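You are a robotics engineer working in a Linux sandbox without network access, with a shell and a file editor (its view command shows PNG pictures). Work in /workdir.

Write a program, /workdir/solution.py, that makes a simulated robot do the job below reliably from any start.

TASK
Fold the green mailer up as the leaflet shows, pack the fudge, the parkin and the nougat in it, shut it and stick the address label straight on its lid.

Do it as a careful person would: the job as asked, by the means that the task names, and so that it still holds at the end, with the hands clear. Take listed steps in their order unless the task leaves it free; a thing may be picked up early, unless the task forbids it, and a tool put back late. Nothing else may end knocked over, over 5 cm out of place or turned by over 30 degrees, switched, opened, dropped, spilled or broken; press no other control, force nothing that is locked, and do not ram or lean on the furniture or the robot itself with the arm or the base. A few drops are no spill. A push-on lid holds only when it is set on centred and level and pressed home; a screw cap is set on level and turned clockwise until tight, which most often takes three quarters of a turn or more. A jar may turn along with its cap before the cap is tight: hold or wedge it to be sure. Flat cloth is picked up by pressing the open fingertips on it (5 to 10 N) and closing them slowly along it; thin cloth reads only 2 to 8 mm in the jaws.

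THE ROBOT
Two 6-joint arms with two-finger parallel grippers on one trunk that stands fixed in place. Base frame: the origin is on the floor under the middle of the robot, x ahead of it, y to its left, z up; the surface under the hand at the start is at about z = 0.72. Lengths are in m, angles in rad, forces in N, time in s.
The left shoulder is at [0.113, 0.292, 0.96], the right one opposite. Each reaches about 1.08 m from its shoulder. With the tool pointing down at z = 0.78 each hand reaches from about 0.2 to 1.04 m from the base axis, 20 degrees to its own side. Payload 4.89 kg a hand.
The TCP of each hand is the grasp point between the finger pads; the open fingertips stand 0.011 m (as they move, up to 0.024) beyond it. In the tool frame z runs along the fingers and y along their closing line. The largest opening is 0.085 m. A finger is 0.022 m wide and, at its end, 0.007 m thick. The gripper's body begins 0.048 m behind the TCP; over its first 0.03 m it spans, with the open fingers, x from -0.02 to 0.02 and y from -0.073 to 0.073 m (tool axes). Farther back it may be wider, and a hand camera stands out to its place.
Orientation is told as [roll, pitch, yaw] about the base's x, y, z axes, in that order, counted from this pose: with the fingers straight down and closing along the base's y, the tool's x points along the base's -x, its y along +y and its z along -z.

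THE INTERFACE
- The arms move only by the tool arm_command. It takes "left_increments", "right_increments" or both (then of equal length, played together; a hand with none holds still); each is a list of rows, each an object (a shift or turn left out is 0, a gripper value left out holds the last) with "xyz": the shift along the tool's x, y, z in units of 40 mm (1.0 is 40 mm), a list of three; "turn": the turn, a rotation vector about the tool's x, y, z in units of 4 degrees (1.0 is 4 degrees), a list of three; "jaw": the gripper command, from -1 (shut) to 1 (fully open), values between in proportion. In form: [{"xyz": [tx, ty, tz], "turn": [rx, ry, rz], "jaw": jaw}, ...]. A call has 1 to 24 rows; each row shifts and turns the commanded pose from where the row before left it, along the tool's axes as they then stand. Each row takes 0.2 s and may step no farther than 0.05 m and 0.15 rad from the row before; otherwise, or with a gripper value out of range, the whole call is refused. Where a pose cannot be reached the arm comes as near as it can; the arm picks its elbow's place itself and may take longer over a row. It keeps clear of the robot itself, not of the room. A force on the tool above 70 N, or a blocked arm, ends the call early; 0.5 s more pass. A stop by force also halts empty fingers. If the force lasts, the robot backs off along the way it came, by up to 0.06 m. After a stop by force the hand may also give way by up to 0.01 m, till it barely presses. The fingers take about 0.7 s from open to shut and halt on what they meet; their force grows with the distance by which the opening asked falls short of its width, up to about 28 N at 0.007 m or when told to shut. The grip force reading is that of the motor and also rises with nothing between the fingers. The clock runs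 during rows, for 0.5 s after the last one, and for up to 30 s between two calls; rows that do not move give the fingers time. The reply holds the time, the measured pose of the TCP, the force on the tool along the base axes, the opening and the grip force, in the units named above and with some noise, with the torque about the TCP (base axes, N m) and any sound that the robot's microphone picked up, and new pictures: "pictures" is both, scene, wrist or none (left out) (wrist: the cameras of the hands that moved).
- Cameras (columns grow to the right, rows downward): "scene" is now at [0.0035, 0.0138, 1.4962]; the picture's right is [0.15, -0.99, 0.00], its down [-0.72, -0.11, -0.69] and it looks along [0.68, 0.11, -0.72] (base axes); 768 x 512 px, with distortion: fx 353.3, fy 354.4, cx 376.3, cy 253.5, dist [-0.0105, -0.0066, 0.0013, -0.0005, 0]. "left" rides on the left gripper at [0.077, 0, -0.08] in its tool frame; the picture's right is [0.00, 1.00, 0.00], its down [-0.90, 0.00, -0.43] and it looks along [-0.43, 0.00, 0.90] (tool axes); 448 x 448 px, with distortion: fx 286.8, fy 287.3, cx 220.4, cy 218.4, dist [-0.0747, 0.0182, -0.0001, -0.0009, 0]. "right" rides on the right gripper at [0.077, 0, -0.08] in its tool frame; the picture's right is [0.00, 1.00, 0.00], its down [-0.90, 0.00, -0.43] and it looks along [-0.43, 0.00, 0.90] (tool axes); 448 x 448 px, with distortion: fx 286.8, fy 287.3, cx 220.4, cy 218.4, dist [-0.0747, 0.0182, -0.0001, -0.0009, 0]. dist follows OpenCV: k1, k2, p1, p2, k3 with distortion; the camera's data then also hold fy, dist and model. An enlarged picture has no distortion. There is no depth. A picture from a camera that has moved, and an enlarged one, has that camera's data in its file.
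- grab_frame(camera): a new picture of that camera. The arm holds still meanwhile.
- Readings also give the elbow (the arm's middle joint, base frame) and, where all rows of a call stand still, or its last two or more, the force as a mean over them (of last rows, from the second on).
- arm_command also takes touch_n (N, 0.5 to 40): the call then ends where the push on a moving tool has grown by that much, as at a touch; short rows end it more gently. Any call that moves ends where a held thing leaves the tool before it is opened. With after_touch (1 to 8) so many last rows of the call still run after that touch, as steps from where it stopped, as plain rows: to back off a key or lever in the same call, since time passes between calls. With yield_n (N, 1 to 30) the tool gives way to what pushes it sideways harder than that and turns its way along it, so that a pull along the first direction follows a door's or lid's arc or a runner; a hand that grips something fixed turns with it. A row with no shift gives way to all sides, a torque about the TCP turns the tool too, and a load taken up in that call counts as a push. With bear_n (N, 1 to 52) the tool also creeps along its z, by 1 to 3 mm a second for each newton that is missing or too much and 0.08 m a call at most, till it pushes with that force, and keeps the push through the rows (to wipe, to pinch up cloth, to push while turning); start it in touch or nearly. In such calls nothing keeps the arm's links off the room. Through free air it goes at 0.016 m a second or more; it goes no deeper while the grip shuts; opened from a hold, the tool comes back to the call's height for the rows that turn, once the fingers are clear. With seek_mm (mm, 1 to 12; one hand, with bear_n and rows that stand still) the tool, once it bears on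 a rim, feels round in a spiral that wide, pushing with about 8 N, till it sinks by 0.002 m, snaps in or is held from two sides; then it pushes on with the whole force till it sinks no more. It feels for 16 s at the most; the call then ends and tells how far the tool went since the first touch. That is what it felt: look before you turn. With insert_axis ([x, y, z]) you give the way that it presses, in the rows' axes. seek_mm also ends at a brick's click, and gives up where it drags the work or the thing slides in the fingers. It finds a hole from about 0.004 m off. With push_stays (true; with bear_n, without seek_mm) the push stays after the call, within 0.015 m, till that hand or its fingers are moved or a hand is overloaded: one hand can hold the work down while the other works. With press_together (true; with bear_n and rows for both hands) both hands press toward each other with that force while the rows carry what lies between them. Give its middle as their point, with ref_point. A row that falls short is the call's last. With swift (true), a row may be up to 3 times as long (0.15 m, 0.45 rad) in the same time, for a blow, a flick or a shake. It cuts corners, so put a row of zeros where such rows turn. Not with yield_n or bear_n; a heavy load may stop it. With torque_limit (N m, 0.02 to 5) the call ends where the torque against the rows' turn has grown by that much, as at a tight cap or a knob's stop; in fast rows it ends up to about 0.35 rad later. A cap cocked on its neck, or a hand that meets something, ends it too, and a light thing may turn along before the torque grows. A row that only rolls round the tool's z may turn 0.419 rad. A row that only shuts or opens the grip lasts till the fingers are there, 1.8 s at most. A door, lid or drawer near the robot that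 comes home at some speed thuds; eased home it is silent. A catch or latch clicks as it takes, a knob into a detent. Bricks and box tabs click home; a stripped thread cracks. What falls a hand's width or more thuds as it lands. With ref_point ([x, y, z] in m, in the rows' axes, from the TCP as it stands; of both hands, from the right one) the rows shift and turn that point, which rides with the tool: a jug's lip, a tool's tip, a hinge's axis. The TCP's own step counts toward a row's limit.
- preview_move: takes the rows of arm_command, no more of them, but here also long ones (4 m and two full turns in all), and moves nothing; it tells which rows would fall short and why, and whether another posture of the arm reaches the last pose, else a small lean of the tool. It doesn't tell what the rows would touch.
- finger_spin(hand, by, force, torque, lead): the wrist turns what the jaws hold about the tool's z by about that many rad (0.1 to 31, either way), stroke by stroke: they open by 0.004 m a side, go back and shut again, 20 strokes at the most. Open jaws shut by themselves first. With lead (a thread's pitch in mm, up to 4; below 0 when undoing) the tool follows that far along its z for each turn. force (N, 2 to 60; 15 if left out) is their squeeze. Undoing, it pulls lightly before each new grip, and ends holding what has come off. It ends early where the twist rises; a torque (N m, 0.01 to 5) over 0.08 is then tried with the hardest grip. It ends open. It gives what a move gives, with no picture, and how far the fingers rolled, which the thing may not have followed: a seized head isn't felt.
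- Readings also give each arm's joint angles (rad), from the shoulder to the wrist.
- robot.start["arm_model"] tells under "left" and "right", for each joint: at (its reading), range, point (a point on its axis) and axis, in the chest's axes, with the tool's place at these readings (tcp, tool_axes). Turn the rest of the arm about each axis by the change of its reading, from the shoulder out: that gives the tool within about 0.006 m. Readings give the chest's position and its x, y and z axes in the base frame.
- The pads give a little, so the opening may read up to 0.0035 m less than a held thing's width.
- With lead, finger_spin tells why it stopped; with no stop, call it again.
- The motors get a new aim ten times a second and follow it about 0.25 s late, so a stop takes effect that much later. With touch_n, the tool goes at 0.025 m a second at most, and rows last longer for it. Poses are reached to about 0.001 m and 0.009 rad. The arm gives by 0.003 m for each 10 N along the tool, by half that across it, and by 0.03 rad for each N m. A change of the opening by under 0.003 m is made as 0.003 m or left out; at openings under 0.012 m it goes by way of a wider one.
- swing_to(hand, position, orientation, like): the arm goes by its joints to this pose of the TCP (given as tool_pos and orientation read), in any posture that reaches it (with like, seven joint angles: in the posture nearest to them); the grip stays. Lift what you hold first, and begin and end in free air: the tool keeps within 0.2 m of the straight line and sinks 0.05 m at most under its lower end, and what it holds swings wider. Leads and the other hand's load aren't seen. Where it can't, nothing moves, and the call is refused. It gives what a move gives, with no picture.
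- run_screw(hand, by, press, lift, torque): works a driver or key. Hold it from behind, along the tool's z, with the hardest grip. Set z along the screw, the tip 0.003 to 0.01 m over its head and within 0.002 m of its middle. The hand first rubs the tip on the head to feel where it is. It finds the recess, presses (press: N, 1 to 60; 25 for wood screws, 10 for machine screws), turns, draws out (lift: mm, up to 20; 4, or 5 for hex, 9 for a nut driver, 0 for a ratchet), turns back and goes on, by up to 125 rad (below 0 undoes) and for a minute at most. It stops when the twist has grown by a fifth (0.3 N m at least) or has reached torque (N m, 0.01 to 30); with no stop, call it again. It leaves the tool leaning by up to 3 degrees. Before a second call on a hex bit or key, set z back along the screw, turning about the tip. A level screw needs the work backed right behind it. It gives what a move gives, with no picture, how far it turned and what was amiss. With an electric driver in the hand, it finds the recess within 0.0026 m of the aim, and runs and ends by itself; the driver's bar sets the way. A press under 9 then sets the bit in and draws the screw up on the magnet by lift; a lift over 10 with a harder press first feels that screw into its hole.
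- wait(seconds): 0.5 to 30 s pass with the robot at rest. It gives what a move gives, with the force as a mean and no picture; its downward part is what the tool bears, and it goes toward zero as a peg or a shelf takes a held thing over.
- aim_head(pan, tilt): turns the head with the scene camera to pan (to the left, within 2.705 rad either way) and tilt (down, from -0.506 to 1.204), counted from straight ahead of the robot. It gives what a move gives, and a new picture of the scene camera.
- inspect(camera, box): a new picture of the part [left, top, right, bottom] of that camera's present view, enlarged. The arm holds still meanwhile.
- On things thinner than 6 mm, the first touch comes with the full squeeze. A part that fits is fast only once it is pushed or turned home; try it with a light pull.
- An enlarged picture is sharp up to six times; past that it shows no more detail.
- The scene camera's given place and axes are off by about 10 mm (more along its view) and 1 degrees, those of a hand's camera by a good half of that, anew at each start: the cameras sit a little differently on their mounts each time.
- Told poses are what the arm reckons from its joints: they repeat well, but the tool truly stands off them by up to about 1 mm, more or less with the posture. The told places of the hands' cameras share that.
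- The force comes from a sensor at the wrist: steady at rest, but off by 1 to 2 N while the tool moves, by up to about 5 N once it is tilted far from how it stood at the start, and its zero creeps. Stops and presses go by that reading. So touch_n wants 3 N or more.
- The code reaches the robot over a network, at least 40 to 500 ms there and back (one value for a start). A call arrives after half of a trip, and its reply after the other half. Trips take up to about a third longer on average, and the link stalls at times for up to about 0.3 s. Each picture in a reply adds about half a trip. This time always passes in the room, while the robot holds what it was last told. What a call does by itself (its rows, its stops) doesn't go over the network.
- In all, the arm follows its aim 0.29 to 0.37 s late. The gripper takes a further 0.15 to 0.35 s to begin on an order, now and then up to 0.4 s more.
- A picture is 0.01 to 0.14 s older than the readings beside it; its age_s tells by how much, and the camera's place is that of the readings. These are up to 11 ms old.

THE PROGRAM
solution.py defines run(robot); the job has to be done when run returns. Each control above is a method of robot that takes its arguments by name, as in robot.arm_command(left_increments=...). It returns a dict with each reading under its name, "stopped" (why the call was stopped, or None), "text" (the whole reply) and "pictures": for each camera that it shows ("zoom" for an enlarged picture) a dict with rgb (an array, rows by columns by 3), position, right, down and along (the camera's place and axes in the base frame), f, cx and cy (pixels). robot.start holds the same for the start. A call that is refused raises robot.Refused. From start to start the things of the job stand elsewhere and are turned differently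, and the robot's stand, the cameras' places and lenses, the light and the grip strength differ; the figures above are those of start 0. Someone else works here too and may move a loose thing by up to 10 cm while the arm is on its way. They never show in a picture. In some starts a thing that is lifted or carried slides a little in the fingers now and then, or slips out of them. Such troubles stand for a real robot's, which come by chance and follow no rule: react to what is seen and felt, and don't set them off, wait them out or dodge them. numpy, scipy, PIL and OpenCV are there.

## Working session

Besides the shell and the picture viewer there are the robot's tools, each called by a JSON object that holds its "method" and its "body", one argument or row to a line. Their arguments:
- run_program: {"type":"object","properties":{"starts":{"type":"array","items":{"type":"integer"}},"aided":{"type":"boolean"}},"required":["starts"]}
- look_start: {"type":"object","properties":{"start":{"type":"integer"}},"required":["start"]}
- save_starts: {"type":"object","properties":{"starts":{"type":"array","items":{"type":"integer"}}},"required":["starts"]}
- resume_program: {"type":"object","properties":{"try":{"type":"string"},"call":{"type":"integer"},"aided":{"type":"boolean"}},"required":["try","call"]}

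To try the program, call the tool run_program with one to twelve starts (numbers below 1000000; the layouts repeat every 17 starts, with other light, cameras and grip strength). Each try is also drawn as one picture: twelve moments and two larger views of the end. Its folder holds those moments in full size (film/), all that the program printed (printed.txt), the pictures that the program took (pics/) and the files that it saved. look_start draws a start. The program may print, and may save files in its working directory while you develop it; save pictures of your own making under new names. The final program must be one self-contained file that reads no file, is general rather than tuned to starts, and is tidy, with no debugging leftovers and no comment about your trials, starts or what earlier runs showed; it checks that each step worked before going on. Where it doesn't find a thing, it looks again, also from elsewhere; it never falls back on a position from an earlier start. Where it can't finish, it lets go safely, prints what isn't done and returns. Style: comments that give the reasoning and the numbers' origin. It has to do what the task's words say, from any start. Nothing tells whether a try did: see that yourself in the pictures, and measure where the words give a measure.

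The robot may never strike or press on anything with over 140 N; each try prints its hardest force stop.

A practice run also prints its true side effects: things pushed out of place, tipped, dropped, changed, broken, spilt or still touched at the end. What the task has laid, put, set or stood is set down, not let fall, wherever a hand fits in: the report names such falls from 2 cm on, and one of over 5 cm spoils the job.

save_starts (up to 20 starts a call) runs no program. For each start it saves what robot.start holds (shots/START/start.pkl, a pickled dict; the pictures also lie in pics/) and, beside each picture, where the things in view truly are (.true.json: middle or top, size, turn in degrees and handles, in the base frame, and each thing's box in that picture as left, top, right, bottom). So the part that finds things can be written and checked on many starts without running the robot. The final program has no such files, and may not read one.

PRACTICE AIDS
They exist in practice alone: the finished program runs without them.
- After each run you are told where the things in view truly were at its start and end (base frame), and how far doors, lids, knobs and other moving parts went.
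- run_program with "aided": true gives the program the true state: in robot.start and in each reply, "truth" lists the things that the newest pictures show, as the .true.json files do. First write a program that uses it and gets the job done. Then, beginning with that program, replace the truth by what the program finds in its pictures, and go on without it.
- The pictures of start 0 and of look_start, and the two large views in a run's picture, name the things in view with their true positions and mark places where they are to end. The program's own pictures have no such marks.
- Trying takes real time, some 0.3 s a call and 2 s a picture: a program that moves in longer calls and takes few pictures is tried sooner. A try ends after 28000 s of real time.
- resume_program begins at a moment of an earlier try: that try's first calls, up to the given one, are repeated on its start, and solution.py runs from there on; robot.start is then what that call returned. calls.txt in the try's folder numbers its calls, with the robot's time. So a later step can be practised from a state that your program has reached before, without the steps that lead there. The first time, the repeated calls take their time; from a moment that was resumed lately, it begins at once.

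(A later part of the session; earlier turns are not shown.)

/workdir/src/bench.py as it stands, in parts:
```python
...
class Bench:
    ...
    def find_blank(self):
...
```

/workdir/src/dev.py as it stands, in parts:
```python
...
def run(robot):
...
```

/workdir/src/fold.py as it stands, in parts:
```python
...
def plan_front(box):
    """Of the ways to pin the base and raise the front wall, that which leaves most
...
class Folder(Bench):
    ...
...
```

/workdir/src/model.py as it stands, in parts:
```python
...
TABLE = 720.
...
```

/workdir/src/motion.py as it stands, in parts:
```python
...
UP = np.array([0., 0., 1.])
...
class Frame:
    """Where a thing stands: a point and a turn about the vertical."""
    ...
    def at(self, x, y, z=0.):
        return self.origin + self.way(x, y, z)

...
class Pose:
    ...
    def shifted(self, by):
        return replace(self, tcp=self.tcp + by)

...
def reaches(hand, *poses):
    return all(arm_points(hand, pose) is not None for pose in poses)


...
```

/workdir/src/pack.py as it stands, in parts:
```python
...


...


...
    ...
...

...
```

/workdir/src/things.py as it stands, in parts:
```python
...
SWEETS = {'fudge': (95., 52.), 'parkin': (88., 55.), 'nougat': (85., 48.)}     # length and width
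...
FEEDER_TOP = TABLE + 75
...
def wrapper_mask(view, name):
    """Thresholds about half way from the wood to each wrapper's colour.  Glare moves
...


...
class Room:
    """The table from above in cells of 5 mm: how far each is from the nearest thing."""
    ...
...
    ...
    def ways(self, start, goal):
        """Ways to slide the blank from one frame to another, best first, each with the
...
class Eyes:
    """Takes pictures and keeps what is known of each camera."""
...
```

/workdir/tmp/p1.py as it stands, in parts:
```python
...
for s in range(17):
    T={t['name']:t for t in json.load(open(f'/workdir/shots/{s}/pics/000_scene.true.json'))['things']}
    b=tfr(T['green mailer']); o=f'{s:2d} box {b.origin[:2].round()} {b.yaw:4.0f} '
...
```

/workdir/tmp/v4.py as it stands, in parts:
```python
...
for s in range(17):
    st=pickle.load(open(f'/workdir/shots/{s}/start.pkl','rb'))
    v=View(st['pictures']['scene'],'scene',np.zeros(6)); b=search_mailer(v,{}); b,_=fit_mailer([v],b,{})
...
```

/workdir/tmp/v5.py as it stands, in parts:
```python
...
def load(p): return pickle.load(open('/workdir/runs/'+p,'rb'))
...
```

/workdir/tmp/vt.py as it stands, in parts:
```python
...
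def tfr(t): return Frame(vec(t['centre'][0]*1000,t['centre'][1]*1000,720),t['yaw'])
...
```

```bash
        angle then.  No fingertip fits under the card, so one finger is pressed against
        the edge and lifts it by friction while the other stays down on the table,
        ready to take over."""
        arms, half, lift = self.arms, PRY / 2 + FINGER, flap.pried
        corner = flap.point(flap.length + 9, 0, along + half)
        start = flap.prier(corner, yaw, 1, 6, 0)
        arms.travel({hand: start.shifted(25 * UP)}, CLEAR)
        if not arms.feel(hand, -31 * UP) or arms.measured(hand).tip[2] > TABLE + 6:
            raise Missed('the fingers did not find the table')
        floor = arms.measured(hand).tip[2]
        arms.go(hand, arms.aim[hand].shifted(3 * UP), arms.aim[hand].at_height(floor + 0.1))
        free = arms.force(hand)
        while (arms.force(hand) - free) @ flap.out < 3:     # a touch that builds up no force was a rub on the table
            beyond = (arms.aim[hand].tcp - start.tcp) @ flap.out + 20
            if beyond < 1 or not arms.feel(hand, -beyond * flap.out, 4, 1):
                raise Missed("the fingers did not find the card's edge")
            edge = corner + arms.aim[hand].tcp - start.tcp
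            arms.go(hand, arms.aim[hand].shifted(-squeeze * flap.out))
        flap.crease = flap.crease + ((edge - corner) @ flap.out + 9) * flap.out

        def held(height):
            return edge + height * UP - (squeeze + height ** 2 / (2 * flap.length)) * flap.out
        roll = np.degrees(np.arcsin((lift - 1) / (2 * half)))
        low = held(lift) - 2 * half * cos(roll) * flap.along - (lift - 1) * UP
        arms.go(hand, *[flap.prier(held(t * lift), yaw, 1, 6, t * roll) for t in steps(0, 1, 2.5 / lift)[1:]])
        arms.go(hand, flap.prier(held(lift), yaw, 1, 0, roll), flap.prier(low, yaw, -1, -6, roll), swing=3)
        return np.degrees(np.arcsin((lift + 8) / flap.length))

    def take_up(self, hand, flap, angle, along, yaw, lean, squeeze=3.):
        """Get the fingers behind a flap that rests at this angle, and return its angle then."""
        if flap.length * sin(angle) < flap.pried + 8:
            angle = self.pry(hand, flap, along, yaw, squeeze)
            self.arms.go(hand, *flap.sweep(along, yaw, [angle], lean), swing=3)
        else:
            pose, = flap.sweep(along, yaw, [angle], lean)
            self.arms.travel({hand: pose.shifted(30 * flap.out)}, max(CLEAR, pose.tip[2] + 40))
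            self.arms.go(hand, pose, step=10)
        return angle

    def set_wall(self, hand, flap, angle, along, yaw, lean):
        """Bend a wall well past upright, let its crease set, and ease it back."""
        self.arms.go(hand, *flap.sweep(along, yaw, steps(angle, WALL_BEND, 3 if flap.length > 100 else 6), lean))
        self.arms.call('wait', seconds=DWELL)
        back = flap.bend(along, yaw, steps(WALL_BEND, 70, 10), lean)
        self.arms.go(hand, *back, back[-1].shifted(lean * 2 * flap.out))

    def raise_front(self):
        gap, *plan = plan_front(self.box)
        if gap < 10:
            raise Missed('the front wall is out of reach')
        hand, mirror, yaw, pin = plan
        self.pin(OTHER[hand], pin, 45)      # the card slides unless the pin's friction outdoes the squeeze
        flap = front_flap(self.box, mirror)
        angle = self.take_up(hand, flap, self.folds.get('front', 0), -10, yaw, 15, squeeze=4)
        self.set_wall(hand, flap, angle, -10, yaw, 15)
        self.arms.let_up(OTHER[hand])

    def drag(self, room, goal):
        """Take the mailer by its front wall and slide it to the goal."""
        for _, way in islice(room.ways(self.box, goal), 400):
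            middle = way[len(way) // 2]
            for hand, flip in product(sorted(HANDS, key=lambda hand: SIDE[hand] * middle.origin[1]), (0, 180)):
                offset = wrist_yaw(hand, middle.origin, middle.yaw + flip) - middle.yaw
                poses = [handle(at, at.yaw + offset) for at in (self.box, *way)]
                if all(abs(pose.yaw - wrist_middle(hand, pose.tcp)) < 160 and reaches(hand, pose.shifted(50 * UP)) for pose in poses):
                    self.onto_mailer(hand, poses[0].jaws(60))
                    self.arms.jaws(hand, 0)
                    held = self.arms.opening(hand) > 1
                    stopped = not held or self.arms.go(hand, *poses[1:], step=20, swing=4)
                    self.arms.jaws(hand, 60)
                    tcp, yaw = self.arms.aim[hand].tcp, self.arms.aim[hand].yaw - offset
                    self.box = Frame(Frame(vec(*tcp[:2], TABLE), yaw).at(0, HALF_DEPTH), wrap(yaw))
                    if stopped:
                        raise Missed('the front wall slipped from the fingers')
                    return
        raise Failed('no hand can slide the mailer to a free place')

    def raise_back(self):
        """The back wall is raised by the far edge of the tuck.  The lid comes down over
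        the base when it is bent, so the pin stands on the left flap."""
        spot = self.box.at(-158, -22, CARD)
        self.pin('left', tip_pose(spot, wrist_yaw('left', spot, self.box.yaw), 0, 35, self.box.yaw + 180, -UP), 30)
        flap, yaw = back_flap(self.box), self.box.yaw + 270
        angle = self.take_up('right', flap, self.folds.get('back', 0), 10, yaw, 30)
        self.set_wall('right', flap, angle, 10, yaw, 30)
        self.arms.go('right', tip_pose(self.box.at(320, 170, 130), 90))     # round the lid's wing
        self.arms.let_up('left')

    def face(self, name, folds, x, y):
        """Where a spot of the blank lies on a panel's outer face, and the face's normal."""
        point, beyond = self.box.to_world(placed(name, folds, np.array([(x, y, -CARD / 2), (x, y, -CARD / 2 - 1)])))
        return point, beyond - point

    def against(self, name, angle, spot, lean, toward):
        """Shut fingers with their tips against the outer face of a panel that is folded by
        angle, at this spot of the blank; they lean toward a heading in the mailer's frame."""
        point, normal = self.face(name, {**self.folds, name: angle}, *spot)
        pose = tip_pose(point, self.box.yaw - SQUARE, 0, lean, self.box.yaw + toward)
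        return pose.shifted(abs(normal @ pose.axes[:, :2]) @ (11, FINGER) * normal)

    def pin_base(self, hand):
        side = SIDE[hand]
        spot = self.box.at(45 * side, -2, CARD)
        self.pin(hand, tip_pose(spot, self.box.yaw + 90 + 90 * side, 0, 8, self.box.yaw + 90 - 90 * side), 25)

    def fold_ears(self, hand):
        """Turn in the ears on this hand's side.  At the back the fingers lean far out
        at first, to pass under the lid's wing."""
        arms, side = self.arms, SIDE[hand]
        self.pin_base(OTHER[hand])
        for wall, end in (('front', -1), ('back', 1)):
            name = f'{hand} {wall} ear'

            def pose(angle):
                lean, swung = (np.interp(angle, (0, 45, 90, 150), knots) for knots in ((57, 55, 38, 20), (-20, 0, 20, 25)))
                if wall == 'front':
                    lean, swung = 15, -40 + angle / 2.5
                return self.against(name, angle, (144 * side, 88 * end), lean, 90 - side * (90 + end * swung))
            if self.folds.get(name, 0) < 72:
                start = pose(0).shifted(self.box.way(0, 14 * end))
                arms.travel({hand: start.shifted(self.box.way(60 * side, 0, 45))}, TABLE + 100)
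                arms.go(hand, start, *map(pose, steps(0, EAR_BEND, 8)))
                arms.call('wait', seconds=DWELL)
                arms.go(hand, *map(pose, steps(EAR_BEND, 70, 15)), pose(70).shifted(self.box.way(90 * side, 0, 70)))
        arms.let_up(OTHER[hand])

    def rolled(self, side, angle, radius):
        """A point on an inner wall that is rolled in by angle while the outer wall
        stands upright.  Of the two creases at the top the outer one gives first."""
        hand, top = HANDS[side > 0], min(90, 0.7 * angle)
        folds = {hand + ' outer': 90, hand + ' top': top, hand + ' inner': angle - top}
        return self.face(hand + ' inner', folds, side * (183 + radius), -20)[0]

    def straddle(self, side, angle, gap=0.5):
        """Jaws across a side wall: one fingertip on the inner wall, which is rolled
        in by angle, the other outside the outer wall.  An open finger curls up when
        it is pushed end on, so the hand leans to take the push on its pad."""
        out = self.box.way(side, 0)
        lean = np.interp(angle, (90, 120, 150), (25, 18, 0))
        inner = self.rolled(side, angle, 63)
        opening = (HALF_LENGTH + CARD / 2 + gap - (inner - self.box.origin) @ out) / cos(lean)
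        middle = inner + opening / 2 * (cos(lean) * out - sin(lean) * UP)
        return tip_pose(middle, self.box.yaw + 90, opening, lean, heading(out))

    def draw_walls_up(self, hand):
        """Hold the front and the back wall upright with one hand: its open fingers
        press on the tops of two ears and drag them toward each other."""
        arms, side = self.arms, SIDE[hand]

        def pose(z, opening):
            return tip_pose(self.box.at(102 * side, -1, z), self.box.yaw + 90 + 90 * side, opening)
        arms.travel({hand: pose(86, OPEN)}, CLEAR)
        if not arms.feel(hand, -16 * UP):
            raise Missed('the ears were not under the hand')
        top = arms.measured(hand).tip[2] - TABLE
        arms.go(hand, *[pose(top - 3 + t * (68 - top), OPEN - 33 * t) for t in np.linspace(0, 1, 9)])
        arms.hold_down(hand, 14)

    def fold_side(self, hand):
        """Raise a side wall, roll its inner half in over the ears, and push its tabs
        into the slots.  The roll jams on the ears unless front and back wall stand
        upright; for the first side the other hand has to hold them so."""
        arms, side, other = self.arms, SIDE[hand], OTHER[hand]
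        first = other not in self.locked
        self.pin_base(other)
        flap, yaw = side_flap(self.box, side), self.box.yaw + 90 + 90 * side
        angle = self.take_up(hand, flap, self.folds.get(hand + ' outer', 0), -20, yaw, 15)
        self.box = Frame(self.box.origin + flap.crease - side_flap(self.box, side).crease, self.box.yaw)
        if first:       # crease it and lay it back, so that it does not push the unpinned mailer away
            arms.go(hand, *flap.sweep(-20, yaw, [*steps(angle, 55, 4), *steps(55, 27, 5)], 15))
            arms.let_up(other)
            self.draw_walls_up(other)
        arms.go(hand, *flap.sweep(-20, yaw, steps(30 if first else angle, 88, 4), 15))
        arms.go(hand, *[flap.pusher(self.rolled(side, a, 60), yaw, 15 - a / 4) for a in steps(0, 60, 8)])
        # A quarter turn about the finger that lies on the card brings the jaws across the wall.
        arms.go(hand, *[tip_pose(self.rolled(side, 60 + spin / 7.5, 62)
                                 + (11 * cos(spin) + (PRY / 2 + spin / 6.4 + FINGER) * sin(spin)) * flap.out,
                                 yaw - side * spin, PRY + spin / 3.2) for spin in steps(0, 90, 7.5)[1:]])
        arms.go(hand, self.straddle(side, 84, 5), step=5, swing=4)
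        if first:
            arms.insist(other, arms.aim[other].at_height(TABLE + 72))
        roll = [self.straddle(side, a, np.interp(a, (100, 145), (3, 0.5))) for a in (100, 115, 130, 145, 160, 170)]
        for pose in roll:
            arms.insist(hand, pose, step=4, swing=3)
        home = self.straddle(side, 180).jaws(0).shifted(2 * UP - 0.7 * flap.out)
        arms.sounds.clear()
        for depth in (0, 10, 13, 16):
            arms.insist(hand, home.shifted(-depth * UP), step=2)
        if arms.sounds.count('click') >= 2:
            self.locked.add(hand)
        for pose in (home.shifted(-6 * UP), *roll[::-1]):
            arms.insist(hand, pose, step=10)
        arms.let_up(other)
E
cat > src/lid.py <<'E'

    # -- the lid ------------------------------------------------------------

    def pin_wall(self, hand):
        side = SIDE[hand]
        spot = self.box.at(109 * side, -25, 76)
        self.pin(hand, tip_pose(spot, self.box.yaw + 90 + 90 * side, 0, 18, self.box.yaw + 90 - 90 * side), 18)

    def fold_wing(self, hand):
        arms, side = self.arms, SIDE[hand]

        def pose(angle):
            lean, swung = (np.interp(angle, (0, 45, 90, 170), knots) for knots in ((55, 55, 45, 40), (-25, 5, 30, 60)))
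            return self.against(hand + ' wing', angle, (136 * side, 178), lean, 90 - side * (90 + swung))
        self.pin_wall(OTHER[hand])
        start = pose(0).shifted(self.box.way(0, 16))
        arms.travel({hand: start.shifted(self.box.way(80 * side, 0, 20))}, CLEAR)
        arms.go(hand, start, *map(pose, steps(0, WING_BEND, 8)))
        arms.call('wait', seconds=DWELL)
        arms.go(hand, *map(pose, steps(WING_BEND, 75, 15)), pose(75).shifted(self.box.way(90 * side, -30, 30)))
        arms.let_up(OTHER[hand])

    def crease_tuck(self):
        """Take the tuck from beyond its free edge and bend it toward the front."""
        arms, now = self.arms, self.folds.get('tuck', 0)

        def grip(tuck, opening=0.):
            point = self.box.to_world(placed('tuck', {**self.folds, 'tuck': tuck}, vec(30, 302, 0)))
            lean = self.folds['back'] + self.folds['lid'] + tuck - 90
            return tip_pose(point, self.box.yaw + 180, 0, lean, self.box.yaw - 90).jaws(opening)

        def beyond(pose):
            return pose.shifted(-60 * pose.axes[:, 2])
        self.pin_wall('left')
        arms.travel({'right': beyond(grip(now, OPEN))}, TABLE + 300)
        arms.go('right', grip(now, OPEN))
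        arms.jaws('right', 0)
        arms.go('right', *map(grip, steps(now, TUCK_BEND, 5)))
        arms.call('wait', seconds=5)
        arms.go('right', *map(grip, steps(TUCK_BEND, 50, 5)))
        arms.jaws('right', 50)
        arms.go('right', beyond(arms.aim['right']))
        arms.let_up('left')

    def astride(self, lid, tuck, gap=0.):
        """Open fingers astride the tuck's crease, one tip on the lid, one on the tuck."""
        folds = {**self.folds, 'lid': lid, 'tuck': tuck}
        rear, rear_normal = self.face('lid', folds, 30, 232)
        front, front_normal = self.face('tuck', folds, 30, 301)
        span = rear + gap * rear_normal - front - gap * front_normal
        lean = np.degrees(np.arcsin(span[2] / np.linalg.norm(span)))
        return tip_pose(front + gap * front_normal + span / 2, self.box.yaw + 180, np.linalg.norm(span), lean, self.box.yaw - 90)

    def on_lid(self, lid, lean, opening):
        """The rear fingertip's inner edge on the lid."""
        point, _ = self.face('lid', {**self.folds, 'lid': lid}, 30, 232)
        across = cos(lean) * self.box.way(0, -1) - sin(lean) * UP
        return tip_pose(point + opening / 2 * across, self.box.yaw + 180, opening, lean, self.box.yaw - 90)

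    def shut_lid(self):
        """One finger brings the lid down while the other curls the tuck in, until its edge
        is behind the front wall.  Then the first finger alone presses the lid home."""
        arms = self.arms
        self.pin_wall('left')
        start = self.astride(self.folds['lid'] + 4, self.folds['tuck'], 6)
        arms.travel({'right': start.shifted(-70 * start.axes[:, 2] + 30 * UP)}, TABLE + 300)
        arms.go('right', start)
        for lid, tuck in ((5, 50), (12, 65), (20, 80), (30, 95), (40, 106), (50, 106), (58, 106), (64, 106), (70, 104)):
            if lid > self.folds['lid']:
                arms.insist('right', self.astride(lid, tuck), step=5, swing=3)
        for lid, lean, opening in ((70, 35, 56), (72, 15, 56), (75, -5, 56), (78, -15, 50), (80, -15, 0), (84, -8, 0), (92, 0, 0)):
            arms.insist('right', self.on_lid(lid, lean, opening), step=4, swing=4)
        arms.call('wait', seconds=DWELL)
        arms.go('right', arms.aim['right'].at_height(CLEAR), step=10)
        arms.let_up('left')
E
cat > src/pack.py <<'E'


# ---------------------------------------------------------------------------
# The sweets and the label, and the job as a whole
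# ---------------------------------------------------------------------------

LID_TOP = 75.
LABEL_SHIFT = 18.           # the leaflet shows the label this far right of the lid's middle
# The label is pinched at a corner, where it peels off most easily.  The hand comes in
# 32 degrees from level; any flatter, and the forearm would meet the table.
LABEL_DIP = 32.


def sweet_grip(sweet, name, yaw):
    """The left hand's grip: tips 3 mm up, and 12 mm off the middle toward the camera,
    so that the gripper's body stays clear of the open lid."""
    return tip_pose(sweet.origin + 3 * UP - 12 * level(yaw), yaw, SWEETS[name][1])


def label_grip(label, flip, back=15., opening=0.):
    """The right hand's grip on the label's near right corner, or drawn back from it."""
    tip = label.at(36, -15.3 - back * cos(LABEL_DIP), back * sin(LABEL_DIP))
    return tip_pose(tip, label.yaw + flip, 0, 90 - LABEL_DIP, label.yaw - 90).jaws(opening)


def lies_on(frames, sweet, name, margin):
    """Whether the flat blank, at any of these frames, comes within margin of the sweet."""
    points = sweet.to_world(np.array(list(product(*[np.linspace(-1, 1, 9) * (size / 2 + margin) for size in SWEETS[name]], [0]))))
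    return any((panel_at(frame.to_local(points)) >= 0).any() for frame in frames)


class Job(Folder):
    def __init__(self, robot):
        super().__init__(robot)
        self.locked = set()     # the sides whose tabs have clicked home
        self.packed = []

    # -- the sweets ---------------------------------------------------------

    def find_sweet(self, name):
        for view in self.overviews():
            for guess in patches(view, wrapper_mask(view, name), TABLE + SWEET_HEIGHT / 2):
                sweet = find_sweet(self.eyes.zoom(guess[None], 90), name, self.floor_at(guess))
                if sweet:
                    return sweet
        raise Failed(f'the {name} is not to be seen')

    def floor_at(self, point):
        """The height of what a sweet lies on at this point."""
        x, y, _ = abs(self.box.to_local(point))
        if x < 35 and y < 45:
            return TABLE + CARD + SWEET_HEIGHT * len(self.packed)
        return TABLE + CARD * (x < HALF_LENGTH and y < HALF_DEPTH)

    def pick(self, name, sweet):
        """Grip a sweet across its width and lift it a little."""
        arms, width = self.arms, SWEETS[name][1]
        for _ in range(ATTEMPTS):
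            yaw = wrist_yaw('left', sweet.origin, sweet.yaw, 180)
            grip = sweet_grip(sweet, name, yaw)
            if not reaches('left', grip, grip.shifted(60 * UP)):
                self.slide('left', sweet.origin + SWEET_HEIGHT * UP, 130 * unit((PARK['left'].tcp - sweet.origin) * (1, 1, 0)), 8)
                raise Missed('it had to be drawn nearer')
            arms.travel({'left': raised('left', grip.jaws(OPEN), CLEAR)}, CLEAR)
            before, sweet = sweet, find_sweet(self.eyes.grab('left'), name, sweet.origin[2])
            if sweet is None:
                raise Missed('it is no longer there')
            if np.linalg.norm(sweet.origin - before.origin) < 15:
                break
        grip = sweet_grip(sweet, name, yaw + wrap(sweet.yaw - yaw, 180))
        arms.go('left', grip.jaws(width + 18).shifted(40 * UP))
        self.come_down('left', grip.jaws(width + 18))
        arms.jaws('left', width - 5)
        if abs(arms.opening('left') - width + 1) > 3 or arms.go('left', arms.aim['left'].shifted(12 * UP), step=10):
            arms.jaws('left', width + 18)
            raise Missed('the grip did not take')

    def carry(self, name, *poses):
        arms, width = self.arms, SWEETS[name][1]
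        if arms.go('left', *[pose.jaws(width - 5) for pose in poses], step=25, swing=6) or arms.opening('left') < width - 4:
            raise Missed('it slipped from the fingers')

    def set_down(self, name, pose):
        self.carry(name, pose.shifted(8 * UP))
        self.arms.feel('left', -11 * UP, 3, 1)
        self.arms.jaws('left', SWEETS[name][1] + 12)
        self.arms.go('left', self.arms.aim['left'].shifted(30 * UP))

    def move_aside(self, name, sweet, goal):
        """Lay a sweet on a free spot of the table, well left of the goal."""
        room = Room(self.eyes.grab('scene'), self.box)
        spots = np.array([(x, y, TABLE) for x in range(400, 780, 20) for y in range(int(goal.origin[1]) + 330, 700, 20)])
        spot = spots[np.argmax(np.minimum(room.at(spots, room.to_anything), 90) - np.linalg.norm(spots - sweet.origin, axis=1) / 20)]
        self.pick(name, sweet)
        put = sweet_grip(Frame(spot, 0), name, wrist_yaw('left', spot, self.arms.aim['left'].yaw, 180))
        self.carry(name, self.arms.aim['left'].at_height(TABLE + 30), put.at_height(TABLE + 30))
        self.set_down(name, put)

    def pack(self, name):
        """The sweets are stacked in the middle, where neither the wings nor the tuck meet them."""
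        arms = self.arms
        for _ in range(ATTEMPTS + 2):
            try:
                self.pick(name, self.find_sweet(name))
                yaw, floor = self.box.yaw + 90, CARD + SWEET_HEIGHT * len(self.packed)
                if abs(self.box.to_local(arms.aim['left'].tip)[0]) > HALF_LENGTH:
                    # Low over the table, so that it has no fall to speak of if it slips.
                    beside = tip_pose(self.box.at(-200, -20, 30), yaw)
                    self.carry(name, arms.aim['left'].at_height(TABLE + 30), beside, beside.at_height(TABLE + 90))
                self.carry(name, arms.aim['left'].at_height(TABLE + 90))
                self.follow_box(name)
                place = Frame(self.box.at(0, 4, floor), self.box.yaw + 90)
                put = sweet_grip(place, name, place.yaw)
                self.carry(name, put.at_height(TABLE + 90))
                held = find_sweet(self.eyes.grab('left'), name, TABLE + 87)
                if held:    # it may have slid in the fingers
                    put = put.shifted(np.clip(place.to_local(held.origin)[0], -20, 20) * -level(place.yaw))
                self.set_down(name, put)
                arms.go('left', put.at_height(TABLE + 90).jaws(OPEN), put.at_height(CLEAR).shifted(self.box.way(0, -14)).jaws(OPEN))
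                sweet = find_sweet(self.eyes.grab('left'), name, place.origin[2])
                arms.go('left', arms.aim['left'].shifted(self.box.way(-200, -20)))
                if sweet and (abs(place.to_local(sweet.origin)[:2]) < (9, 15)).all() and abs(wrap(sweet.yaw - place.yaw, 180)) < 10:
                    self.packed.append(name)
                    return
            except Missed:
                self.withdraw()
                self.see()
        raise Failed(f'the {name} is not in the mailer')

    def follow_box(self, name):
        """With a sweet in the hand, make sure where the mailer is."""
        try:
            self.check()
        except Missed:
            self.set_down(name, self.arms.aim['left'].at_height(TABLE + 3))
            raise

    # -- the label ----------------------------------------------------------

    def find_label(self):
        for view in self.overviews():
            for guess in patches(view, label_mask(view), FEEDER_TOP):
                label = find_label(self.eyes.zoom(guess[None], 90))
                if label:
                    return label
        raise Failed('the label is not to be seen')

    def peel_label(self, place):
        """Take the label off the feeder; returns the grip's flip."""
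        arms, label = self.arms, self.find_label()
        flip = next((flip for flip in (180, 0) if reaches('right', *[
            label_grip(at, flip, back).shifted(z * UP) for at in (label, place) for back in (15, 55) for z in (0, 80)])), None)
        if flip is None:
            raise Failed('the label is out of reach')
        for _ in range(ATTEMPTS):
            arms.travel({'right': label_grip(label, flip, 70, OPEN).shifted(70 * UP)}, TABLE + 200)
            before, label = label, find_label(self.eyes.grab('right'))
            if label is None:
                raise Missed('it is no longer there')
            if gap_between(label, before) < 15:
                break
        arms.go('right', label_grip(label, flip, 55, 50))
        arms.settle('right')
        self.come_down('right', label_grip(label, flip, 15, 50))
        arms.jaws('right', 0)
        grip = arms.aim['right']
        if arms.opening('right') > 0.2:
            arms.insist('right', grip.shifted(14 * UP))     # one quick lift frees it
            if arms.force('right')[2] > -6:
                arms.insist('right', grip.shifted(80 * UP), step=20)
                return flip
            arms.insist('right', grip)
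        arms.jaws('right', 50)
        arms.go('right', label_grip(label, flip, 70, 50))
        raise Missed('it did not come off')

    def lay_label(self, place, flip):
        """The label sticks where it first lies flat, so it is lowered just once.  Until
        then only its far edge slides on the lid, and it can be put straight."""
        arms = self.arms
        arms.insist('right', label_grip(place, flip).shifted(80 * UP), step=20, swing=4)
        arms.settle('right')
        arms.insist('right', label_grip(place, flip).shifted(20 * UP), step=5)
        self.eyes.zoom(place.origin[None], 110)
        arms.insist('right', label_grip(place, flip), step=5)
        arms.travel({'left': tip_pose(place.at(-8, 18, 25), place.yaw, 0, 20, place.yaw + 180)}, CLEAR)
        arms.go('left', arms.aim['left'].shifted(-15 * UP))
        arms.press('left', 6)
        arms.jaws('right', 12)
        arms.insist('right', label_grip(place, flip, 55, 12), step=5)
        arms.let_up('left')
        self.park('right')
        for x, y in product((-33, 0, 33), (31, 0, -31)):
            arms.go('left', tip_pose(place.at(x, y, 6), place.yaw + 90))
            arms.feel('left', -14 * UP, 6)
            arms.go('left', arms.aim['left'].at_height(place.origin[2] + 8))

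    def stick_label(self):
        for _ in range(ATTEMPTS):
            place = Frame(self.box.at(LABEL_SHIFT, 0, LID_TOP), self.box.yaw)
            try:
                flip = self.peel_label(place)
                break
            except Missed:
                self.withdraw()
                self.see()
        else:
            raise Failed('the label does not come off the feeder')
        self.lay_label(place, flip)
        view = self.see()
        label = find_label(view, place.origin[2])
        if label is None or gap_between(label, place) > 12:
            raise Failed('the label is not straight on the lid')

    # -- the job ------------------------------------------------------------

    def workplace(self):
        """Where the mailer is folded: square in front of the robot, and as far left as
        it takes to give the right hand room beside the feeder."""
        room = Room(self.eyes.grab('scene'), self.box)
        beside = np.array(list(product(range(100, 320, 10), range(-100, 200, 10), [0])))
        goals = [Frame(vec(max(480, room.front + 80), y, TABLE), SQUARE) for y in range(0, 151, 10)]
        return max(goals, key=lambda goal: min(room.at(goal.to_world(beside)).min(), 20))

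    def make_room(self):
        """Clear the workplace and the way to it of sweets, and bring the front wall within reach."""
        self.goal = self.workplace()
        for _ in range(3 * ATTEMPTS):
            room = Room(self.eyes.grab('scene'), self.box)
            _, way = next(room.ways(self.box, self.goal))
            sweets = {name: self.find_sweet(name) for name in SWEETS}
            hindering = ([name for name in SWEETS if lies_on([self.goal], sweets[name], name, 30)]
                         or [name for name in SWEETS if lies_on(way, sweets[name], name, -3)])
            try:
                if hindering:
                    self.move_aside(hindering[0], sweets[hindering[0]], self.goal)
                elif 'front' not in self.folds and plan_front(self.box)[0] < 10:
                    middle = self.box.at(*MIDDLE)
                    self.slide(HANDS[int(middle[1] < 0)], middle + CARD * UP, room.shift_nearer(self.box, self.goal), 20)
                else:
                    return room
            except Missed:
                self.withdraw()
            self.see()
        raise Failed('there is no room to fold the mailer')

    def front_wall(self):
        self.achieve(lambda: (self.make_room(), self.raise_front()), lambda: self.folds['front'] > 72,
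                     'the front wall does not stay up', front=82)

    def square_up(self):
        self.achieve(lambda: self.drag(self.make_room(), self.goal), lambda: gap_between(self.box, self.goal) < 15,
                     'the mailer does not follow the hand')

    def back_wall(self):
        self.achieve(self.raise_back, lambda: self.folds['back'] > 68, 'the back wall does not stay up', back=80, lid=0)

    def ears(self, hand):
        ears = {f'{hand} {wall} ear': 85 for wall in ('front', 'back')}
        self.achieve(lambda: self.fold_ears(hand), lambda: min(self.folds[name] for name in ears) > 72,
                     'an ear does not stay in', **ears)

    def side_wall(self, hand):
        self.achieve(lambda: self.fold_side(hand), lambda: hand in self.locked, 'a side wall does not lock',
                     **{hand + ' outer': 90, hand + ' top': 83, hand + ' inner': 97})
        self.folds.update({f'{hand} {wall} ear': 90 for wall in ('front', 'back')})

    def wing(self, hand):
        self.achieve(lambda: self.fold_wing(hand), lambda: self.folds[hand + ' wing'] > 88, 'a wing does not stay in',
                     **{hand + ' wing': 97})

    def tuck(self):
        self.achieve(self.crease_tuck, lambda: self.folds['tuck'] > 35, 'the tuck does not stay bent', tuck=48)

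    def lid(self):
        self.achieve(self.shut_lid, lambda: self.folds['lid'] > 84, 'the lid does not stay shut', lid=90, tuck=90)

    def steps(self):
        return [('finding the mailer', self.calibrate),
                ('the front wall', self.front_wall),
                ('turning the mailer', self.square_up),
                ('the back wall', self.back_wall),
                *[(f'the {hand} ears', partial(self.ears, hand)) for hand in HANDS],
                *[(f'the {hand} side', partial(self.side_wall, hand)) for hand in HANDS[::-1]],
                *[(f'packing the {name}', partial(self.pack, name)) for name in SWEETS],
                *[(f'the {hand} wing', partial(self.wing, hand)) for hand in HANDS],
                ('the tuck', self.tuck),
                ('shutting the lid', self.lid),
                ('the label', self.stick_label)]
E
python3 - <<'E'
import re
p='/workdir/src/motion.py'; s=open(p).read()
s=s.replace("from itertools import product","from functools import partial\nfrom itertools import chain, islice, product")
s=s.replace('''def wrist_yaw(hand, point, yaw, period=360.):
    """Of the yaws equal to this one, that nearest the middle of the wrist's range."""
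    out = point[:2] * vec(1, SIDE[hand]) - (60, -420)
    middle = SIDE[hand] * (heading(out) - np.degrees(np.arcsin(134 / max(np.hypot(*out), 200))))
    return middle + wrap(yaw - middle, period)
''','''def raised(hand, pose, height):
    """The pose with the fingertips raised to this height, or as far toward it as the arm reaches."""
    options = (pose.at_height(z) for z in np.arange(height, pose.tip[2], -10))
    return next((option for option in options if reaches(hand, option)), pose)


def wrist_middle(hand, point):
    """The yaw at the middle of the wrist's range, for a hand that points down over this point."""
    out = point[:2] * vec(1, SIDE[hand]) - (60, -420)
    return SIDE[hand] * (heading(out) - np.degrees(np.arcsin(134 / max(np.hypot(*out), 200))))


def wrist_yaw(hand, point, yaw, period=360.):
    """Of the yaws equal to this one, that nearest the middle of the wrist's range."""
    middle = wrist_middle(hand, point)
    return middle + wrap(yaw - middle, period)
''')
s=s.replace('''        def raised(hand, pose):
            options = (pose.at_height(z) for z in np.arange(height, pose.tip[2], -10))
            return next((option for option in options if reaches(hand, option)), pose)
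        self.move({hand: (raised(hand, self.aim[hand]), raised(hand, pose), pose) for hand, pose in targets.items()})
''','''        self.move({hand: (raised(hand, self.aim[hand], height), raised(hand, pose, height), pose)
                   for hand, pose in targets.items()})
''')
s=s.replace('''        along = -self.force(hand) @ self.aim[hand].axes[:, 2]
        self.go(hand, self.aim[hand], bear_n=float(np.clip(along, 1, 50)), push_stays=True)
        self.pressing.add(hand)
        return True
''','''        self.hold_down(hand, -self.force(hand) @ self.aim[hand].axes[:, 2])
        return True

    def hold_down(self, hand, force):
        self.go(hand, self.aim[hand], bear_n=float(np.clip(force, 1, 50)), push_stays=True)
        self.pressing.add(hand)
''')
s=s.replace('''        self.go(hand, self.aim[hand].shifted((depth + by) * UP))
        self.aim[hand] = replace(self.measured(hand), opening=self.aim[hand].opening)
''','''        self.insist(hand, self.aim[hand].shifted((depth + by) * UP))
        self.settle(hand)

    def settle(self, hand):
        """Take the commanded pose of a free hand from the readings: increments add up small errors."""
        now, aim = self.measured(hand), self.aim[hand]
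        self.aim[hand] = replace(now, yaw=aim.yaw + wrap(now.yaw - aim.yaw), opening=aim.opening)
''')
s=s.replace('''        self.pressing = set()
''','''        self.pressing = set()
        self.sounds = []
''')
s=s.replace('''        self.reading.update(reply)
        return reply
''','''        self.reading.update(reply)
        self.sounds += ['click'] * reply['text'].count('click')
        return reply
''')
s=s.replace('''

@dataclass
class Pose:''','''

def gap_between(a, b):
    """How far two frames are apart, with their turn counted at a radius of 150 mm."""
    return np.linalg.norm(a.origin - b.origin) + 150 * abs(np.radians(wrap(a.yaw - b.yaw)))


@dataclass
class Pose:''')
open(p,'w').write(s)
p='/workdir/src/vision.py'; s=open(p).read()
s=s.replace('''    def score(angle):
        return (Outline(view, box, {**folds, name: angle}).matched(3) - 0.5).sum()
    return max([folds[name], *range(0, 115, 3)], key=score)''','''    def score(angle):
        return (Outline(view, box, {**folds, name: angle}).matched(3) - 0.5).sum() + 4 * (angle == folds[name])
    return max([folds[name], *range(0, 115, 3)], key=score)''')
open(p,'w').write(s)
p='/workdir/src/things.py'; s=open(p).read()
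s=s.replace('''def find_sweet(view, name, z=TABLE):''','''def label_mask(view):
    return (view.light > -0.15) & (view.blue > 0.22) & (view.red < -0.08) & (view.red > -0.55)


def patches(view, mask, z):
    """The places, at height z, of the mask's largest patches that are within the hands' range."""
    count, _, stats, centres = cv2.connectedComponentsWithStats(mask.astype(np.uint8))
    order = [number for number in 1 + np.argsort(-stats[1:, cv2.CC_STAT_AREA]) if 25 < stats[number, cv2.CC_STAT_AREA]]
    places = view.on_level(centres[order], z)
    sizes = np.sqrt(stats[order, cv2.CC_STAT_AREA]) * np.linalg.norm(places - view.place()[0], axis=1) / view.focus
    return places[(abs(places[:, :2] - (680, 0)) < (400, 720)).all(1) & (sizes < 110)][:4]


def find_sweet(view, name, z=TABLE):''')
s=s.replace('''    white = (view.light > -0.15) & (view.blue > 0.22) & (view.red < -0.08) & (view.red > -0.55)
''','').replace("fit_blocks(view, white,","fit_blocks(view, label_mask(view),")
s=s.replace('''    def __init__(self, view):
        pixels = view.project(np.dstack([self.X, self.Y, np.full_like(self.X, TABLE)]))
''','''    def __init__(self, view, box):
        cells = np.dstack([self.X, self.Y, np.full_like(self.X, TABLE)])
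        pixels = view.project(cells)
''')
s=s.replace('''        flat = ~without_specks(~wood & (green < 0.5))
''','''        blank = ndimage.binary_dilation(panel_at(box.to_local(cells)) >= 0, iterations=2)
        flat = ~without_specks(~wood & (green < 0.5) & ~blank)
''')
s=s.replace('''    def ways(self, start, goal):''','''    def shift_nearer(self, box, goal):
        """A straight shift of the blank that brings it nearer the goal and meets nothing."""
        first, aim = vec(*box.at(*MIDDLE)[:2], box.yaw), heading(goal.at(*MIDDLE) - box.at(*MIDDLE))

        def merit(angle):
            room = self.round_blank(first + np.outer(np.linspace(20, 120, 11), level(aim + angle)))
            return min(room.min(), 15) - abs(angle) / 10
        return 120 * level(aim + max(range(-70, 71, 10), key=merit))

    def ways(self, start, goal):''')
open(p,'w').write(s)
E
cat > src/main.py <<'E'


def run(robot):
    job = Job(robot)
    to_do = job.steps()
    try:
        while to_do:
            to_do[0][1]()
            to_do.pop(0)
    except (Failed, robot.Refused) as trouble:
        print(f'Stopped: {trouble}.  Not done: ' + ', '.join(name for name, _ in to_do) + '.')
        job.withdraw()
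E
cat > src/dev.py <<'E'

# ======================= dev only =======================
import pickle,os,sys,traceback
np.set_printoptions(suppress=True,linewidth=200)
def log(*a):
    with open('log.txt','a') as f: print(*a,file=f)
def short(n): return n.replace('green mailer ','').replace('green ','')
def truth(g): return {short(t['name']):t for t in g.reading.get('truth',[])}
def tframe(t): return Frame(vec(t['centre'][0]*1000,t['centre'][1]*1000,720),t['yaw'])
def where():
    f=sys._getframe(2); names=[]
    while f:
        n=f.f_code.co_name
        if not n.startswith(('_','<')) and n not in('call','move','go','run','achieve','wrapped'): names.append(n)
        f=f.f_back
        if n=='run': break
    return '<'.join(names[:3])
_call=Arms.call
JOB=[None]
def _c(s,name,**k):
    s.n=getattr(s,'n',0)+1
    r=_call(s,name,**k)
    s.known={**getattr(s,'known',{}),**truth(s)}
    for l in r['text'].split('\n'):
        if name not in('inspect','grab_frame') and l and not l.startswith(('t:','left_','right_','chest','head','truth','left joints','right joints')) and 'changed by as much' not in l: log(f'   [{s.n}]>',l[:250])
    if name in('inspect','grab_frame'):
        cam=k['camera']; pic=r['pictures']['zoom' if name=='inspect' else cam]
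        os.makedirs('snaps',exist_ok=True); j=JOB[0]
        pickle.dump({'pic':pic,'camera':cam,'truth':dict(s.known),'errors':dict(j.eyes.errors),'wood':j.eyes.woods.get(cam),'box':j.box and (j.box.origin,j.box.yaw),'folds':dict(j.folds),'t':r['t']},open(f'snaps/{s.n:03d}_{where().replace("<","-")}_{cam}.pkl','wb'))
    return r
Arms.call=_c
def state(g,b):
    T=truth(g); o=' '.join(f"{''.join(w[0] for w in n.split())}={t['now']:.0f}" for n,t in sorted(T.items()) if 'now' in t and abs(t['now'])>1.5)
    if 'mailer' in T and b: o+=f" box={np.round(b.to_local(vec(*T['mailer']['centre'])*1000))},{T['mailer']['yaw']-b.yaw:.1f},{T['mailer']['tilt']}"
    return o
_play=Arms._play
def _p(g,part,options):
    r=_play(g,part,options); b=JOB[0].box or Frame(vec(0,0,720),0); B=turn(b.yaw*UP)
    o=f'[{g.n} {g.reading["t"]:.0f}s] {where()}{" STOP" if r else ""}'
    for h in part:
        m=g.measured(h); o+=f' |{h[0]} {np.round(b.to_local(m.tip),1)} e={np.round((m.tcp-g.aim[h].tcp)@B,1)} F={np.round(g.force(h)@B,1)} o={g.opening(h):.1f}'
    log(' '.join((o+' '+state(g,JOB[0].box)).split())); return r
Arms._play=_p
def traced(owner,name,show):
    f=getattr(owner,name) if owner else globals()[name]
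    def wrapped(*a,**k):
        try: r=f(*a,**k)
        except (Missed,Failed) as e: log(f'!! {name}: {type(e).__name__} {e}'); raise
        log(f'** [{JOB[0].arms.n}] {name}:',show(r,*a)); return r
    if owner: setattr(owner,name,wrapped)
    else: globals()[name]=wrapped
def fr(f): return f and f'{f.origin.round(1)} {f.yaw:.1f}'
def vs(f,n):
    t=JOB[0].arms.known.get(n)
    return fr(f), f and t and f'true-found {(vec(*t["centre"])*1000-f.origin).round(1)} {wrap(t["yaw"]-f.yaw,180):.1f} tilt {t["tilt"]}'
def seen(j): return vs(j.box,'mailer'),{''.join(w[0] for w in n.split()):round(float(a)) for n,a in j.folds.items()},state(j.arms,None)
traced(Bench,'see',lambda v,j:(round(Outline(v,j.box,j.folds).agreement(),2),seen(j)))
traced(Bench,'check',lambda v,j:vs(j.box,'mailer'))
traced(Bench,'calibrate',lambda v,j:(vs(j.box,'mailer'),{c:e.round(2) for c,e in j.eyes.errors.items()}))
traced(None,'find_sweet',lambda f,v,n,*z:(n,v.camera,vs(f,n)))
traced(None,'find_label',lambda f,v,*z:(v.camera,vs(f,'address label')))
traced(None,'plan_front',lambda p,b:p[:4])
traced(Job,'workplace',lambda f,j:fr(f))
for _n in('pry','pick','carry','peel_label','drag','come_down'): traced(Job,_n,lambda r,*a:r if isinstance(r,(int,float)) else '')
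_init=Missed.__init__
def _i(s,*a): log('!! Missed:',*a); _init(s,*a)
Missed.__init__=_i
KEEP=('box','folds','locked','packed','goal')
def run(robot):
    job=JOB[0]=Job(robot); g=job.arms; g.n=0; g.known=truth(g); first=0; base=0
    if robot.start['t']>1:
        import glob
        for p in sorted(glob.glob('/workdir/runs/*/stage_*.pkl'),reverse=True):
            d=pickle.load(open(p,'rb'))
            if abs(d['t']-robot.start['t'])<1e-3 and np.allclose(d['pos'],robot.start['left_tool_pos'],atol=3e-4): break
        else: raise SystemExit('no saved stage')
        d=pickle.loads(d['state']); job.__dict__.update(d['job']); job.eyes.__dict__.update(d['eyes']); g.aim=d['aim']; first=d['stage']; g.n=d['n']; g.known=d['known']
        log('resumed',p)
    try:
        for k,(name,step) in list(enumerate(job.steps()))[first:LAST]:
            if k>first: pickle.dump({'t':g.reading['t'],'pos':g.reading['left_tool_pos'],'state':pickle.dumps({'job':{a:getattr(job,a) for a in KEEP if hasattr(job,a)},'eyes':{a:v for a,v in job.eyes.__dict__.items() if a!='arms'},'aim':g.aim,'stage':k,'n':g.n,'known':g.known})},open(f'stage_{k:02d}_call{g.n}.pkl','wb'))
            log(f'===== {k} {name} (call {g.n}, {g.reading["t"]:.0f}s)'); step()
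        log('===== DONE',g.n,g.reading['t'])
    except Exception as e:
        log('===== FAILED',traceback.format_exc()[-700:]); print('FAILED',repr(e))
E
echo "LAST=99" > src/exp.py
cat > mk.sh <<'E'
cd /workdir; S="src/motion.py src/model.py src/vision.py src/things.py src/bench.py src/fold.py src/lid.py src/pack.py src/main.py"
if [ "$1" = final ]; then cat $S > solution.py; else cat $S src/dev.py src/exp.py > solution.py; fi; python3 -c "import solution"
E
sh mk.sh; python3 -m pyflakes solution.py 2>&1 | head; grep -n "Waits\|aided" runs/047_start0/printed.txt | head -3; head -c 1500 runs/047_start0/calls.txt
```

```text
python3.13: No module named pyflakes
1 4.2 s arm_command
2 4.6 s grab_frame
3 5.2 s inspect
4 10.8 s arm_command
5 13.0 s arm_command
6 14.2 s arm_command
7 15.4 s arm_command
8 19.9 s arm_command
9 21.8 s arm_command
10 23.2 s arm_command
11 26.4 s arm_command
12 27.7 s arm_command
13 31.1 s arm_command
14 32.7 s arm_command
15 38.5 s arm_command
16 47.4 s wait
17 50.2 s arm_command
18 51.5 s arm_command
19 57.8 s arm_command
20 58.1 s grab_frame
21 58.7 s inspect
22 62.9 s arm_command
23 65.4 s arm_command
24 69.8 s arm_command
25 71.8 s arm_command
26 76.2 s arm_command
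27 76.5 s grab_frame
28 81.1 s arm_command
29 83.3 s arm_command
30 86.0 s arm_command
31 88.3 s arm_command
32 92.7 s arm_command
33 93.0 s grab_frame
34 93.6 s inspect
35 98.3 s arm_command
36 100.8 s arm_command
37 102.0 s arm_command
38 103.2 s arm_command
39 103.7 s grab_frame
40 104.2 s inspect
41 111.1 s arm_command
42 113.0 s arm_command
43 115.1 s arm_command
44 116.5 s arm_command
45 119.7 s arm_command
46 121.0 s arm_command
47 124.0 s arm_command
48 125.8 s arm_command
49 128.1 s arm_command
50 129.9 s arm_command
51 131.7 s arm_command
52 133.5 s arm_command
53 136.2 s arm_command
54 138.8 s arm_command
55 142.0 s arm_command
56 145.2 s arm_command
57 147.5 s arm_command
58 156.3 s wait
59 159.5 s arm_command
60 163.3 s arm_command
61 164.5 s arm_command
62 169.1 s arm_command
63 169.4 s grab_frame
64 170.0 s grab_frame
65 170.5 s inspect
66 174.9 s arm_command
67 177.2 s arm_command
68 178.3 s arm_command
69 179.5 s arm_command
7
```

```bash
cd /workdir && python3 - <<'E'
p='/workdir/src/dev.py'; s=open(p).read()
s=s.replace("def run(robot):\n    job=","def run(robot):\n    if robot.start['t']>1: Eyes.__init__=lambda s,a:setattr(s,'arms',a)\n    job=")
open(p,'w').write(s)
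E
sh mk.sh final; cat > tmp/p2.py <<'E'
from vt import *
class Stop(Exception): pass
for s in range(int(sys.argv[1]),int(sys.argv[2])):
    st=pickle.load(open(f'/workdir/shots/{s}/start.pkl','rb'))
    T={t['name']:t for t in json.load(open(f'/workdir/shots/{s}/pics/000_scene.true.json'))['things']}
    class R: start=st
    j=Job(R); v=j.eyes.scene; j.eyes.grab=lambda c:v; j.park=lambda *a:None
    t0=time.time()
    j.box=j.find_blank(); goal=j.workplace(); room=Room(v,j.box); r,way=next(room.ways(j.box,goal))
    o=f'{s:2d} goal {goal.origin[:2]} room {r:.0f}'
    p=plan_front(j.box); o+=f' front {p[0]:.0f} {p[1:3]}'
    if p[0]<10: o+=f' shift {room.shift_nearer(j.box,goal).round()}'; j.box=Frame(j.box.origin+0.8*room.shift_nearer(j.box,goal),j.box.yaw); o+=f' {plan_front(j.box)[0]:.0f}'
    o+=' goal:'+''.join(n[0] for n in SWEETS if n in T and lies_on([goal],tfr(T[n]),n,30))+' way:'+''.join(n[0] for n in SWEETS if n in T and lies_on(way,tfr(T[n]),n,-3))
    cnt=[0]; ways=room.ways
    def counted(a,b):
        for x in ways(a,b): cnt[0]+=1; cnt[1:]=[x[0]]; yield x
    room.ways=counted
    def om(h,p): raise Stop(h)
    j.onto_mailer=om
    try: j.drag(room,goal)
    except Stop as e: o+=f' drag {e} {cnt[0]} {cnt[1]:.0f}'
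    except Failed: o+=' NODRAG'
    for n in SWEETS:
        P=patches(v,wrapper_mask(v,n),TABLE+8)
        o+=f' {n[0]}'+str([int(np.linalg.norm(p[:2]-tfr(T[n]).origin[:2])) for p in P] if n in T else '?')
    P=patches(v,label_mask(v),FEEDER_TOP)
    if 'address label' in T:
        L=tfr(T['address label']); L.origin[2]=795; place=Frame(goal.at(18,0,75),-90)
        o+=' L'+str([int(np.linalg.norm(p[:2]-L.origin[:2])) for p in P])+str([f for f in (180,0) if reaches('right',*[label_grip(at,f,back).shifted(z*UP) for at in (L,place) for back in (15,55) for z in (0,80)])])
    print(o,f'{time.time()-t0:.1f}s')
E
cd tmp; python3 p2.py 0 34
```

```text
 0 goal [480.   0.] room 36 front 32 ('left', 1) goal: way: drag left 1 36 f[20] p[31] n[22] L[10, 712, 814, 828][180, 0] 1.4sTraceback (most recent call last):
  File "/workdir/tmp/p2.py", line 9, in <module>
    j.box=j.find_blank(); goal=j.workplace(); room=Room(v,j.box); r,way=next(room.ways(j.box,goal))
          ~~~~~~~~~~~~^^
  File "/workdir/solution.py", line 905, in find_blank
    for view in self.overviews():
                ~~~~~~~~~~~~~~^^
  File "/workdir/solution.py", line 897, in overviews
    view = self.look_down(hand, vec(650, -300 * SIDE[hand]), height=340)
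  File "/workdir/solution.py", line 889, in look_down
    self.arms.travel({hand: within_reach(hand, tip_pose(tip, wrist_middle(hand, tip) + spin, OPEN))}, tip[2])
    ~~~~~~~~~~~~~~~~^^^^^^^^^^^^^^^^^^^^^^^^^^^^^^^^^^^^^^^^^^^^^^^^^^^^^^^^^^^^^^^^^^^^^^^^^^^^^^^^^^^^^^^^^
  File "/workdir/solution.py", line 318, in travel
    self.move({hand: (raised(hand, self.aim[hand], height), raised(hand, pose, height), pose)
    ~~~~~~~~~^^^^^^^^^^^^^^^^^^^^^^^^^^^^^^^^^^^^^^^^^^^^^^^^^^^^^^^^^^^^^^^^^^^^^^^^^^^^^^^^
               for hand, pose in targets.items()})
               ^^^^^^^^^^^^^^^^^^^^^^^^^^^^^^^^^^^
  File "/workdir/solution.py", line 271, in move
    if self._play(part, options):
       ~~~~~~~~~~^^^^^^^^^^^^^^^
  File "/workdir/solution.py", line 292, in _play
    stopped = self.call('arm_command', **increments, **options)['stopped']
              ~~~~~~~~~^^^^^^^^^^^^^^^^^^^^^^^^^^^^^^^^^^^^^^^^
  File "/workdir/solution.py", line 228, in call
    reply = getattr(self.robot, name)(**arguments)
            ~~~~~~~^^^^^^^^^^^^^^^^^^
AttributeError: type object 'R' has no attribute 'arm_command'
```

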